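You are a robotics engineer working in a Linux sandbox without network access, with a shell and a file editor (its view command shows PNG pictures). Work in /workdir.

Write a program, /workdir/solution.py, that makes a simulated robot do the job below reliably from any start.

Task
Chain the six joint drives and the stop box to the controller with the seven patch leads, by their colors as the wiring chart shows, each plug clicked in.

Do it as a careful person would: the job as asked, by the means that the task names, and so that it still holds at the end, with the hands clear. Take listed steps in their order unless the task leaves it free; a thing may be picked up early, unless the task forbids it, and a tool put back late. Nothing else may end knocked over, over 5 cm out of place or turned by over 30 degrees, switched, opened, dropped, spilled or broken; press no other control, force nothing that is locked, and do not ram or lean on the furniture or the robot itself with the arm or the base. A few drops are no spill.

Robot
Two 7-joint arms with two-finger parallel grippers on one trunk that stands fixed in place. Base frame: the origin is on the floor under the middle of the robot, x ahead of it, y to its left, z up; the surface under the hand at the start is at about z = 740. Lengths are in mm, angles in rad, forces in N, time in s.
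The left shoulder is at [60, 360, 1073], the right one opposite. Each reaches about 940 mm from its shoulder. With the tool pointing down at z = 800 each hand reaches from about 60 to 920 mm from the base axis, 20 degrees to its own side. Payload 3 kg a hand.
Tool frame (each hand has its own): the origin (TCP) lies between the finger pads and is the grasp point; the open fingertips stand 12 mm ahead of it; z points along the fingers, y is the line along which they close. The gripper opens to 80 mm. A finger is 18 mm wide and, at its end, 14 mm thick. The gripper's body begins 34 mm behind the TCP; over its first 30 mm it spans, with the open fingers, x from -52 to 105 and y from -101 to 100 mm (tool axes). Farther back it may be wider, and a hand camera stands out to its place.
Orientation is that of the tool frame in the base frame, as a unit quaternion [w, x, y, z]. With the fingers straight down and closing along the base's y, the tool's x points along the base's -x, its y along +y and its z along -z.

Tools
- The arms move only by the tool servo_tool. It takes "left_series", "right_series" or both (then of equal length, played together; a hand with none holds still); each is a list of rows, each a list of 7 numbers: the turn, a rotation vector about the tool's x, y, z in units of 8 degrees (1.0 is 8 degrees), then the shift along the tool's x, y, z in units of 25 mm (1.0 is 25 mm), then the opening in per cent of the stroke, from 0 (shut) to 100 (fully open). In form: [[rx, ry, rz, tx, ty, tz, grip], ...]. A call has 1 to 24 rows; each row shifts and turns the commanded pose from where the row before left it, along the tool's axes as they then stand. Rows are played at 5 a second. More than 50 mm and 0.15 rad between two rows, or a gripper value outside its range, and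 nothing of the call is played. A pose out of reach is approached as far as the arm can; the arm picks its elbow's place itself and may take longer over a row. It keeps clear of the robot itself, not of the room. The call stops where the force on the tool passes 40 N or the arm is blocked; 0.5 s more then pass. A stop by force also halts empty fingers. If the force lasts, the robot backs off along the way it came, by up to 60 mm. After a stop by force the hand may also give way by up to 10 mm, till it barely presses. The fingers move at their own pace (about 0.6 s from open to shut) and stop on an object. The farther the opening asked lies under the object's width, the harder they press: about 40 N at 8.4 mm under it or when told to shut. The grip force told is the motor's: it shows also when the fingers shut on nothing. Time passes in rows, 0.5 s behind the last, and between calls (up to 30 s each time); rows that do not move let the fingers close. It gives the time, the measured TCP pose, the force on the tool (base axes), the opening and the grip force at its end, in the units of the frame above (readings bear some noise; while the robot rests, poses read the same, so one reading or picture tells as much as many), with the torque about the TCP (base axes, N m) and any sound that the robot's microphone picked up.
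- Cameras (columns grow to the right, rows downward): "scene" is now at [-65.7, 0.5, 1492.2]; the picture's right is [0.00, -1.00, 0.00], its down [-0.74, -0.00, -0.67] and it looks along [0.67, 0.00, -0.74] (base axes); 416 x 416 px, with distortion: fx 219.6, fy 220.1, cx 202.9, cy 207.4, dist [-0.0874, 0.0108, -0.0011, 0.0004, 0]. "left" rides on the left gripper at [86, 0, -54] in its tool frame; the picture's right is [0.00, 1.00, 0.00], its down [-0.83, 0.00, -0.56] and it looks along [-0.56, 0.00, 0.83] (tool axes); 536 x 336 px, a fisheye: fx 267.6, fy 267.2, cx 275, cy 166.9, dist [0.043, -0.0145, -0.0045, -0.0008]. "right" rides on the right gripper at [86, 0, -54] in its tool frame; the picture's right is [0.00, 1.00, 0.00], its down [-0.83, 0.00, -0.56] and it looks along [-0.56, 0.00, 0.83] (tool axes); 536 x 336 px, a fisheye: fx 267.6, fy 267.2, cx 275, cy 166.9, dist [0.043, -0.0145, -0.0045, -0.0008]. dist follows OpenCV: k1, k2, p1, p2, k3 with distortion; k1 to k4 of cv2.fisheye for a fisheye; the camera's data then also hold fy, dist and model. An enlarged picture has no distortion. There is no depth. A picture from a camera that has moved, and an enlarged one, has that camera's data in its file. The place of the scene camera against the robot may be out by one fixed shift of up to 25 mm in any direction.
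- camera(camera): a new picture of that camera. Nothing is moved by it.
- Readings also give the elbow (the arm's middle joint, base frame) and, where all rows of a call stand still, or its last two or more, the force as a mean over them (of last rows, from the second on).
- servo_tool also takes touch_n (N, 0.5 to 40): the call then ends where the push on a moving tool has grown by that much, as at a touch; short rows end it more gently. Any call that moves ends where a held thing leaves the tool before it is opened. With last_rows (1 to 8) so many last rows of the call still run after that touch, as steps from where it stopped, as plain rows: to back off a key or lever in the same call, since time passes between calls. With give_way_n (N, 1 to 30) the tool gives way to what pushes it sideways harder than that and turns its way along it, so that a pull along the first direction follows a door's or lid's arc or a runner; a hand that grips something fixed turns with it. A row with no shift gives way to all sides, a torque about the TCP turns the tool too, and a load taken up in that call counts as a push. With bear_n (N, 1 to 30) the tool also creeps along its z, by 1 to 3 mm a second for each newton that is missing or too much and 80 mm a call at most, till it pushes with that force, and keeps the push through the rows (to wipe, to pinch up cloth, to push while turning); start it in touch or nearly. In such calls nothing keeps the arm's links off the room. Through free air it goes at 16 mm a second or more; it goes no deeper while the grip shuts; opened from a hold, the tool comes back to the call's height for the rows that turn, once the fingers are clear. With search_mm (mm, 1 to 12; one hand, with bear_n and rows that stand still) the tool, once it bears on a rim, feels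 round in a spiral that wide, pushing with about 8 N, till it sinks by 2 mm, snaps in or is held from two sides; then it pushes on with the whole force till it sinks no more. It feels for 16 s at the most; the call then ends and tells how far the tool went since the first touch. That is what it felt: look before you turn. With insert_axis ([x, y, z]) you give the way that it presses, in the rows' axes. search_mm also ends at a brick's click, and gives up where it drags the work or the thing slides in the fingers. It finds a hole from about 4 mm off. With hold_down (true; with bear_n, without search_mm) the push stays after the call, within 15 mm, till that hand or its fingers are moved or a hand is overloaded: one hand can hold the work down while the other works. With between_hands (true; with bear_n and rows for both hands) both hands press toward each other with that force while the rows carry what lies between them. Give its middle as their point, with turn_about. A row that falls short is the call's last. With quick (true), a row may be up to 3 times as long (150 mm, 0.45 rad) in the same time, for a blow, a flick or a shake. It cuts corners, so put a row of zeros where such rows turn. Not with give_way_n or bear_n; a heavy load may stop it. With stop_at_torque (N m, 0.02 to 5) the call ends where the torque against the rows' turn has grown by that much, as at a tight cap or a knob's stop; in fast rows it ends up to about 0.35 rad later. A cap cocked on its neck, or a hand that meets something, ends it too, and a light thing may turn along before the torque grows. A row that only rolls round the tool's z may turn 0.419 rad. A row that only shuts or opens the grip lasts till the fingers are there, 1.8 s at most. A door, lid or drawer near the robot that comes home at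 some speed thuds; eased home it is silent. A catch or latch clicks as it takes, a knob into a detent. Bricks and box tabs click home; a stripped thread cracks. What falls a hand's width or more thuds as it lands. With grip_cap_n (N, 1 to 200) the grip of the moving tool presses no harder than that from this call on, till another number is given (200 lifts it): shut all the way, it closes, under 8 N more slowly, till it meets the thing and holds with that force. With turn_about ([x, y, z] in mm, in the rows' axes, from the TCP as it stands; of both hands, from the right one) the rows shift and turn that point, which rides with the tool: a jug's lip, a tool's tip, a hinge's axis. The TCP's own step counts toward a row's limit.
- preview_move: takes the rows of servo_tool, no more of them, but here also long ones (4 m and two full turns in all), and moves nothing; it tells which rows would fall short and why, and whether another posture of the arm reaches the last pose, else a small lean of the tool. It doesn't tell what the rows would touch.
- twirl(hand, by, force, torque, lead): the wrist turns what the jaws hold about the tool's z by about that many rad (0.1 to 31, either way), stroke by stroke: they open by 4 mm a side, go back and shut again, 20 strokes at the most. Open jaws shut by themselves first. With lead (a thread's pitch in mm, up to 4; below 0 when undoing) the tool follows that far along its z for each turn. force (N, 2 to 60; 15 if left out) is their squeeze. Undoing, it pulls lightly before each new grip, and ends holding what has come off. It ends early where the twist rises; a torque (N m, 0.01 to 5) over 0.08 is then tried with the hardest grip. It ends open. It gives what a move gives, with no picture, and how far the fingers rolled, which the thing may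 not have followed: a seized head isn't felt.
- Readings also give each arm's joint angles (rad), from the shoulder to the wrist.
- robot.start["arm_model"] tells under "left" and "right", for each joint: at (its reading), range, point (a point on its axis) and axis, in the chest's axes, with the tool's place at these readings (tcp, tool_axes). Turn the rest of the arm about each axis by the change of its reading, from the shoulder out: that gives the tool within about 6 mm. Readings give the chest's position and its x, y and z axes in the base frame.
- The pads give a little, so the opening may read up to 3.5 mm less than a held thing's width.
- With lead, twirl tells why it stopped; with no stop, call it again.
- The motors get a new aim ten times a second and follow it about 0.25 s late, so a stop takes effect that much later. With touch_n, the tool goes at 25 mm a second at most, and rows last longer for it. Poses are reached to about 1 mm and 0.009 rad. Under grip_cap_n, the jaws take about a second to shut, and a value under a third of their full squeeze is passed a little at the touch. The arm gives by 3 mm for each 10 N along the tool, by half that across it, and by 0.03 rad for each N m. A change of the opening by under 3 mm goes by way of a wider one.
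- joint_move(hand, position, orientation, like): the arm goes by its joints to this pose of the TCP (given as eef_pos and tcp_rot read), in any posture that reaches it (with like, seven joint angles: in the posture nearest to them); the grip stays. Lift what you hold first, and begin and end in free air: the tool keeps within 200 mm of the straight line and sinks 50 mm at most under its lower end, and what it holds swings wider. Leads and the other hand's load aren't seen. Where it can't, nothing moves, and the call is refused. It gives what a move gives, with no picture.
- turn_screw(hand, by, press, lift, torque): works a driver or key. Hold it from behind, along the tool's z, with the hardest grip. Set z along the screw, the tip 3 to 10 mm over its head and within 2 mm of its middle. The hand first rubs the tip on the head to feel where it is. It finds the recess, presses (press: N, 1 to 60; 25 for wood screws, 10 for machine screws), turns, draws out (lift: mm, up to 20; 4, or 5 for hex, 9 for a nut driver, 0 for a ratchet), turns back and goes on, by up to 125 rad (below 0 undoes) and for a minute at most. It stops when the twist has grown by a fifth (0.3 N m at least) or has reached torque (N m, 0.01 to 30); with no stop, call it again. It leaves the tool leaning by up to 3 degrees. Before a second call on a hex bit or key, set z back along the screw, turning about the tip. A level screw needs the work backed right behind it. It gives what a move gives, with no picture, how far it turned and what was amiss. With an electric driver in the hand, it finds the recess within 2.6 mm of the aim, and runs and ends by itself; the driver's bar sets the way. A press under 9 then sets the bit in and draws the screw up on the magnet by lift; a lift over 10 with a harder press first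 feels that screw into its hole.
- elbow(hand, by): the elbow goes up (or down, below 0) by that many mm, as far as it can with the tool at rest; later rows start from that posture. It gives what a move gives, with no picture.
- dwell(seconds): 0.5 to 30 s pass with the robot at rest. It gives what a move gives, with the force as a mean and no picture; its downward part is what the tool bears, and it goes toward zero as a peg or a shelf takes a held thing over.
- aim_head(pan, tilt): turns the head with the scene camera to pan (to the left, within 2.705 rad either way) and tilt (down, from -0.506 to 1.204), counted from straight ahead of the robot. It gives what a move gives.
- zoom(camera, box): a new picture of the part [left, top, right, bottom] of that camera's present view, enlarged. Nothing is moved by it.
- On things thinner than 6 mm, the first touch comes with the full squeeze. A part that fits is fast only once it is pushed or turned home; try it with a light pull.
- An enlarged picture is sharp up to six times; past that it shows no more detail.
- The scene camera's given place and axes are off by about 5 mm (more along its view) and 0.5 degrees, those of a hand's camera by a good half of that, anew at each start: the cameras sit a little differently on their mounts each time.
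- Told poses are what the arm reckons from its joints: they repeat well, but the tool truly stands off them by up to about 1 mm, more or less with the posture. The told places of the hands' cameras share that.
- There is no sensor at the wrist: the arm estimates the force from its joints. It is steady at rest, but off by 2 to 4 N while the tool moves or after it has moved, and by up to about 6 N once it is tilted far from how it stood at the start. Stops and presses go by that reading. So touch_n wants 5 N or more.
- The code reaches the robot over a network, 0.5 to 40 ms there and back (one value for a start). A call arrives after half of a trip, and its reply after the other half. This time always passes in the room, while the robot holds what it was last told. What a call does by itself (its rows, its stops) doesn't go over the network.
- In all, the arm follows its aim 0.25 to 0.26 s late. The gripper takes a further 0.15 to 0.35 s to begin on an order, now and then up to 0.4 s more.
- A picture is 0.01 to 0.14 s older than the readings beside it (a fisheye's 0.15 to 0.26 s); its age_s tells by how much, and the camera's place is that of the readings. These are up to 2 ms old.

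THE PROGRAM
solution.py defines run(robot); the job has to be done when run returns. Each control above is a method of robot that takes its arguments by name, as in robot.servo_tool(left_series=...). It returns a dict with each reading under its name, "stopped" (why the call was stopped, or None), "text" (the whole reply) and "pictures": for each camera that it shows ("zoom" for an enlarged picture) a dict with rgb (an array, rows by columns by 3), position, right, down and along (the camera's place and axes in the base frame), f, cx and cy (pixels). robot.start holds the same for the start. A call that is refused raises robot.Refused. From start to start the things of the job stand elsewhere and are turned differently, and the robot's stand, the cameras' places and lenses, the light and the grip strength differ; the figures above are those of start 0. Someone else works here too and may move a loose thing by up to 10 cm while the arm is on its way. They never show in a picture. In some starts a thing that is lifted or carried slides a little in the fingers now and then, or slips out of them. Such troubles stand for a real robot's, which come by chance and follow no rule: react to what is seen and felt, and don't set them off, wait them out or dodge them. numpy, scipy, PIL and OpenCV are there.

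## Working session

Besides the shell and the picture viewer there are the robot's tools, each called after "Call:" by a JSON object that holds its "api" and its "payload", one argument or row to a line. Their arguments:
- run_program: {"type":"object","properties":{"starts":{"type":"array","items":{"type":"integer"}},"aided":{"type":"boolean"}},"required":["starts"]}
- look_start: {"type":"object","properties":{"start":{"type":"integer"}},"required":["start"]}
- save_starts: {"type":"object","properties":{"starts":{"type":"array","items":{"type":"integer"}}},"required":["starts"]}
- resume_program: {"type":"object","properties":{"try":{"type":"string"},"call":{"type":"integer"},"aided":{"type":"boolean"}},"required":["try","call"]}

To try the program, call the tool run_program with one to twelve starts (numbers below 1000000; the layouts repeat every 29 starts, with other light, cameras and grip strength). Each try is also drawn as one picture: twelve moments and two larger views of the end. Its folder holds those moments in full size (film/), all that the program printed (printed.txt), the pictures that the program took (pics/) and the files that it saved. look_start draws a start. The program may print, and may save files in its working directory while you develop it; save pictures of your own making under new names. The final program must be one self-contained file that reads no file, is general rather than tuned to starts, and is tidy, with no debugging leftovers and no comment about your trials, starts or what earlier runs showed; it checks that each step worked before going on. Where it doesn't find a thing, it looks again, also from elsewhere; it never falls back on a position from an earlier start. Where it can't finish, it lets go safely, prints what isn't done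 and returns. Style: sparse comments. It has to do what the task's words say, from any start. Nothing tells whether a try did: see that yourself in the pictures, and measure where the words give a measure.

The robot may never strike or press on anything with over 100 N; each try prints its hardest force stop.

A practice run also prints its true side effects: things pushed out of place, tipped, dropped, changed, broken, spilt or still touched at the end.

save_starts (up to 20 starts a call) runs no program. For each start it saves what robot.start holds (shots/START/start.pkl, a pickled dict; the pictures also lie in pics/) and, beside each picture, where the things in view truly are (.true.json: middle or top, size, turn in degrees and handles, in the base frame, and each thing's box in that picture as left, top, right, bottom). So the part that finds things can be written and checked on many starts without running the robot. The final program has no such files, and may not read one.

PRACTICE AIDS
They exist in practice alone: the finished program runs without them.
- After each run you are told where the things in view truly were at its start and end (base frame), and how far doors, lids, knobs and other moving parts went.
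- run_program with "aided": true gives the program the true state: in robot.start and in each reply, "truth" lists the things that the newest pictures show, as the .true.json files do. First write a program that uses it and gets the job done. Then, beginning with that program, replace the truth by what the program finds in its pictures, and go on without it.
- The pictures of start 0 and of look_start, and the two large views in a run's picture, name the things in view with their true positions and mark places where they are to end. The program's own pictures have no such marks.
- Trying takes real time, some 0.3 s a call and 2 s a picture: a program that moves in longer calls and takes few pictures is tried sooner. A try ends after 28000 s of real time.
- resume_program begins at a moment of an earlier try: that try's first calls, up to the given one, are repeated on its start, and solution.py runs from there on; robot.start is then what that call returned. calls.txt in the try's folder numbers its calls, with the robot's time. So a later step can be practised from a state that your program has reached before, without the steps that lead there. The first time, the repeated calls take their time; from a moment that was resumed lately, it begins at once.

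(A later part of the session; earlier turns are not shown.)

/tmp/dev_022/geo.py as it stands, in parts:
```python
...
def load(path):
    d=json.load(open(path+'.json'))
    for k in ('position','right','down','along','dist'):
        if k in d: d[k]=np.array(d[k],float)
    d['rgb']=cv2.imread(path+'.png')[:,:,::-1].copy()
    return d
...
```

View /tmp/a.png

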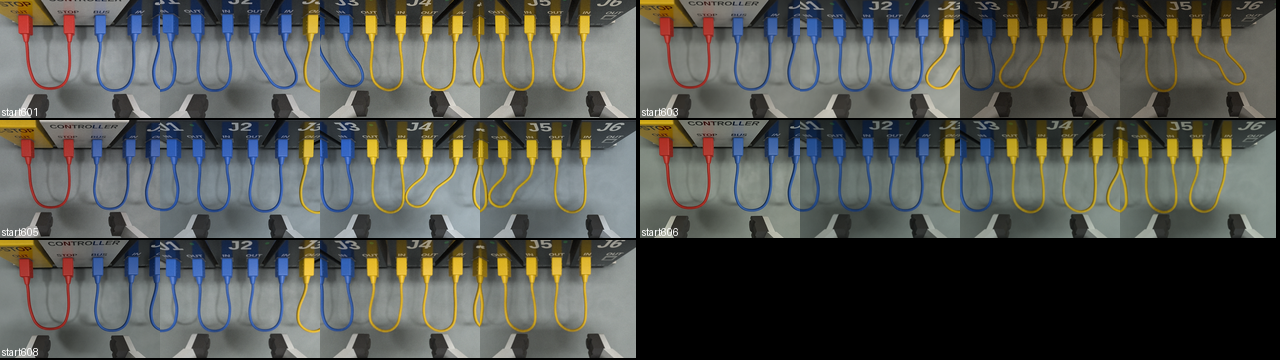

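```bash
cd /workdir; cat > /tmp/odd.py <<'EOF'
import glob,json,re
for b in ('023','024','025'):
  for d in sorted(glob.glob(f'runs/{b}_start*')):
    calls=[l.split() for l in open(d+'/calls.txt') if re.match(r'\d+ ',l)]
    zi=[i for i,c in enumerate(calls) if c[3]=='zoom']
    fs=sorted(glob.glob(d+'/pics/*_zoom.json'))
    kinds=[int(round(json.load(open(f))['f']/10)) for f in fs]
    assert len(zi)==len(fs)
    out=[]
    for k in range(4,len(fs)-1):
        if kinds[k]==51 and kinds[k+1]==32:
            seg=calls[zi[k]+1:zi[k+1]]
            n=sum(c[3]=='servo_tool' for c in seg)
            out.append(f"{n}@{zi[k]+1}" if n<11 else str(n))
    print(d[9:],' '.join(out))
EOF
python3 /tmp/odd.py
python3 - <<'EOF'
import glob,json
from PIL import Image
ims=[]
for d,pat in (('runs/023_start406',[63,50,34]),('runs/024_start592',[51,63,32])):
    fs=sorted(glob.glob('/workdir/'+d+'/pics/*_zoom.json'))
    k=[int(round(json.load(open(f))['f']/10)) for f in fs]
    i=next(i for i in range(len(k)) if k[i:i+3]==pat)
    sel=[i,i+1,i+2,i+5,i+6] if '406' in d else [i,i+1,i+2,i+3,i+4]
    print([fs[j].split('/')[-1] for j in sel])
    ims+=[Image.open(fs[j][:-5]+'.png').convert('RGB').resize((300,300)) for j in sel]
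o=Image.new('RGB',(1500,600))
for n,im in enumerate(ims): o.paste(im,(n%5*300,n//5*300))
o.save('/tmp/b.png')
EOF
```

```text
start406 13 13 12 12 13 8@354
start407 13 12
start409 12 11 12 11
start411 11 13 12 12
start413 11 12 12 12
start416 11 12 13 8@207
start420 12 11 12
start422 13 12 3@147 3@197 3@207 11
start425 12 13 12 13
start428 13 12 3@149
start430 11 12 12 12
start433 11 13 12
start582 12 13 12 12 12
start584 12 11
start586 12 11 12 13
start588 11 13 12
start589 12 12 11
start591 11 13 12
start592 11 12 12
start593 13 12 11
start595 11 13 12
start597 11 13 12 12
start598 11 12 12 9@245 11
start600 13 11 12 12
start601 12 13 12
start603 12 11 12 13
start605 12 13 12
start606 12 11 12
start608 12 13 11
['232_zoom.json', '240_zoom.json', '251_zoom.json', '264_zoom.json', '273_zoom.json']
['286_zoom.json', '294_zoom.json', '309_zoom.json', '310_zoom.json', '315_zoom.json']
```

View /tmp/b.png

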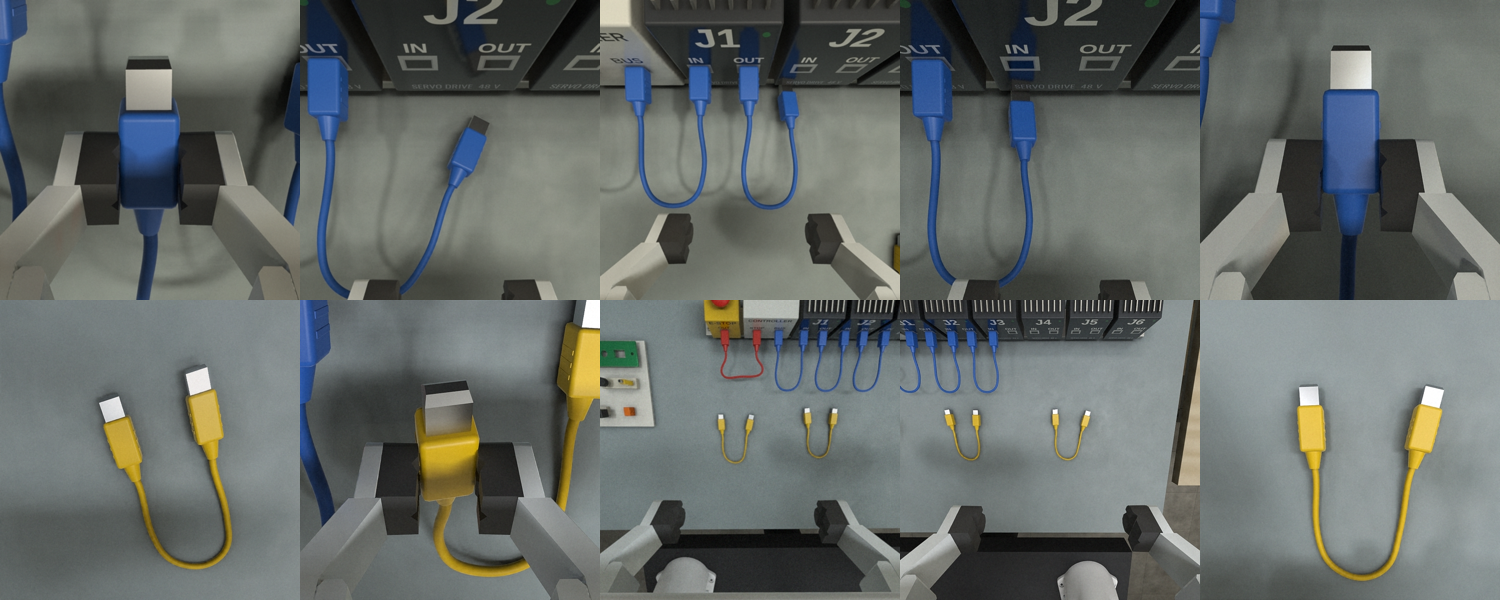

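```bash
cd /workdir; python3 - <<'EOF'
import glob,json,re
from PIL import Image, ImageDraw
ev=[('023_start406',354),('023_start416',207),('024_start598',245),('023_start422',147),('023_start422',197),('023_start428',149)]
o=Image.new('RGB',(1500,900))
for r,(d,c) in enumerate(ev):
    d='/workdir/runs/'+d
    calls=[l.split() for l in open(d+'/calls.txt') if re.match(r'\d+ ',l)]
    zi=[i+1 for i,x in enumerate(calls) if x[3]=='zoom']
    fs=sorted(glob.glob(d+'/pics/*_zoom.png')); k=zi.index(c)
    print(d[-3:],[(x[1],x[3][:2]) for x in calls[c-1:zi[k+1]]])
    sel=[k-2,k-1,k,k+1,k+2] if r<3 else []
    for n,j in enumerate(sel):
        im=Image.open(fs[j]).convert('RGB').resize((300,300)); ImageDraw.Draw(im).text((3,3),d[-3:],fill=(255,255,0)); o.paste(im,(n*300,r*300))
o.save('/tmp/b.png')
EOF
sha1sum solution.py
```

```text
406 [('529.2', 'zo'), ('531.1', 'se'), ('532.7', 'se'), ('533.8', 'se'), ('535.9', 'se'), ('537.3', 'se'), ('538.6', 'se'), ('540.0', 'jo'), ('542.5', 'se'), ('543.7', 'jo'), ('546.0', 'se'), ('546.0', 'zo')]
416 [('306.4', 'zo'), ('308.4', 'se'), ('309.9', 'se'), ('311.1', 'se'), ('313.1', 'se'), ('314.2', 'se'), ('315.6', 'se'), ('317.9', 'jo'), ('320.2', 'se'), ('322.4', 'jo'), ('324.7', 'se'), ('324.8', 'zo')]
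598 [('354.9', 'zo'), ('356.8', 'se'), ('358.3', 'se'), ('359.4', 'se'), ('361.3', 'se'), ('362.4', 'se'), ('363.9', 'se'), ('364.8', 'jo'), ('366.3', 'se'), ('367.0', 'se'), ('369.3', 'jo'), ('371.4', 'se'), ('371.4', 'zo')]
422 [('213.4', 'zo'), ('214.6', 'jo'), ('216.2', 'se'), ('217.1', 'se'), ('218.5', 'jo'), ('220.6', 'se'), ('220.6', 'zo')]
422 [('286.1', 'zo'), ('287.4', 'jo'), ('288.9', 'se'), ('290.0', 'se'), ('291.4', 'jo'), ('293.7', 'se'), ('293.7', 'zo')]
428 [('224.3', 'zo'), ('225.4', 'se'), ('228.6', 'jo'), ('230.9', 'se'), ('233.0', 'jo'), ('235.3', 'se'), ('235.3', 'zo')]
607f3a47aa78af6b498c81214b4efbb39d37e9f9  solution.py
```

View /tmp/b.png

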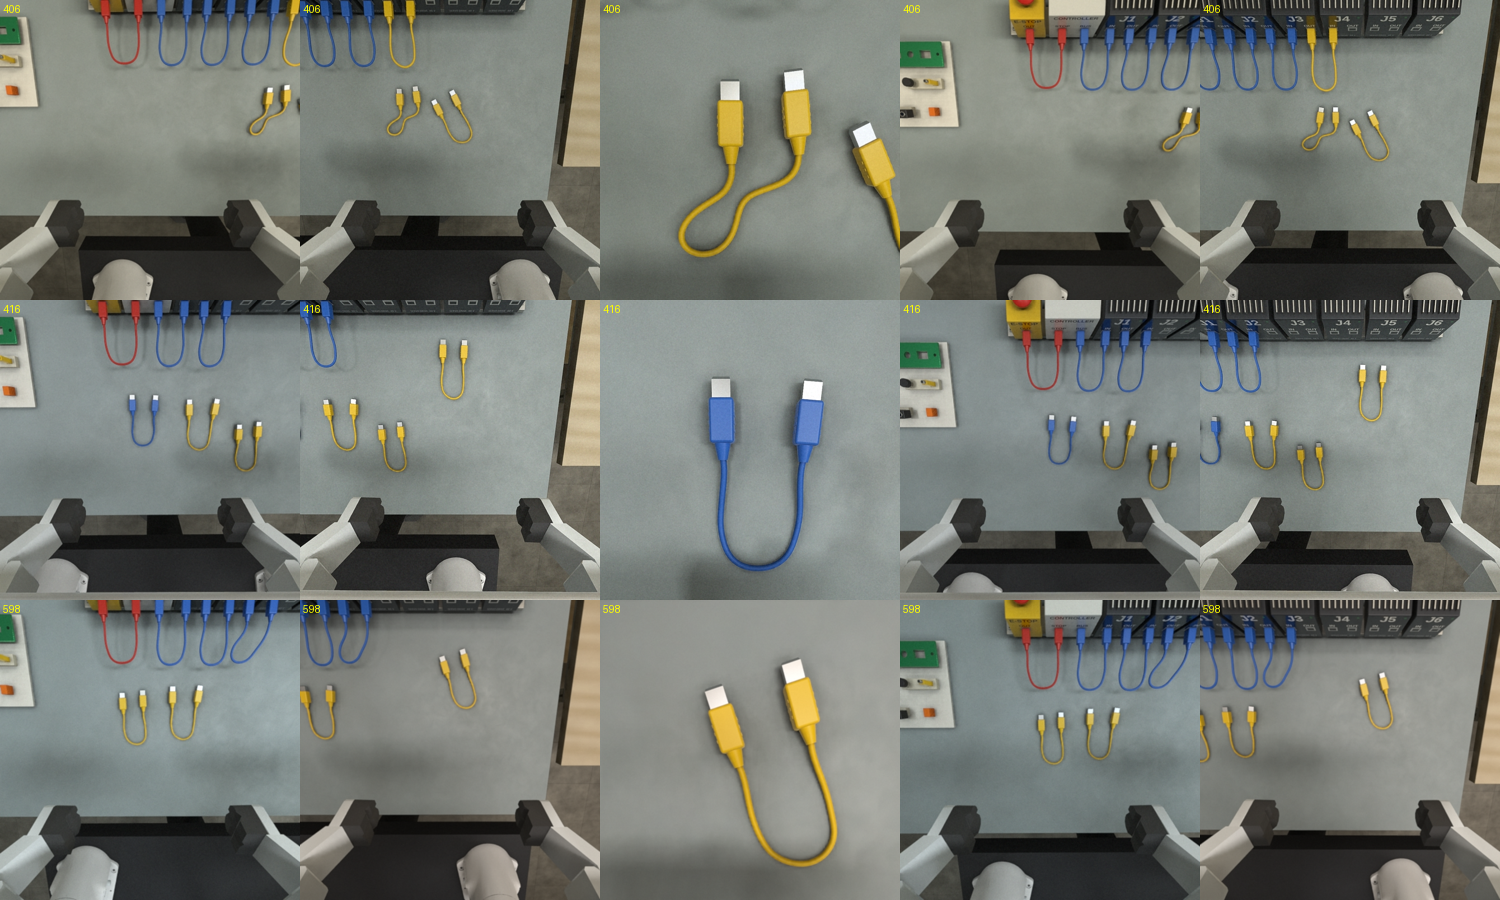

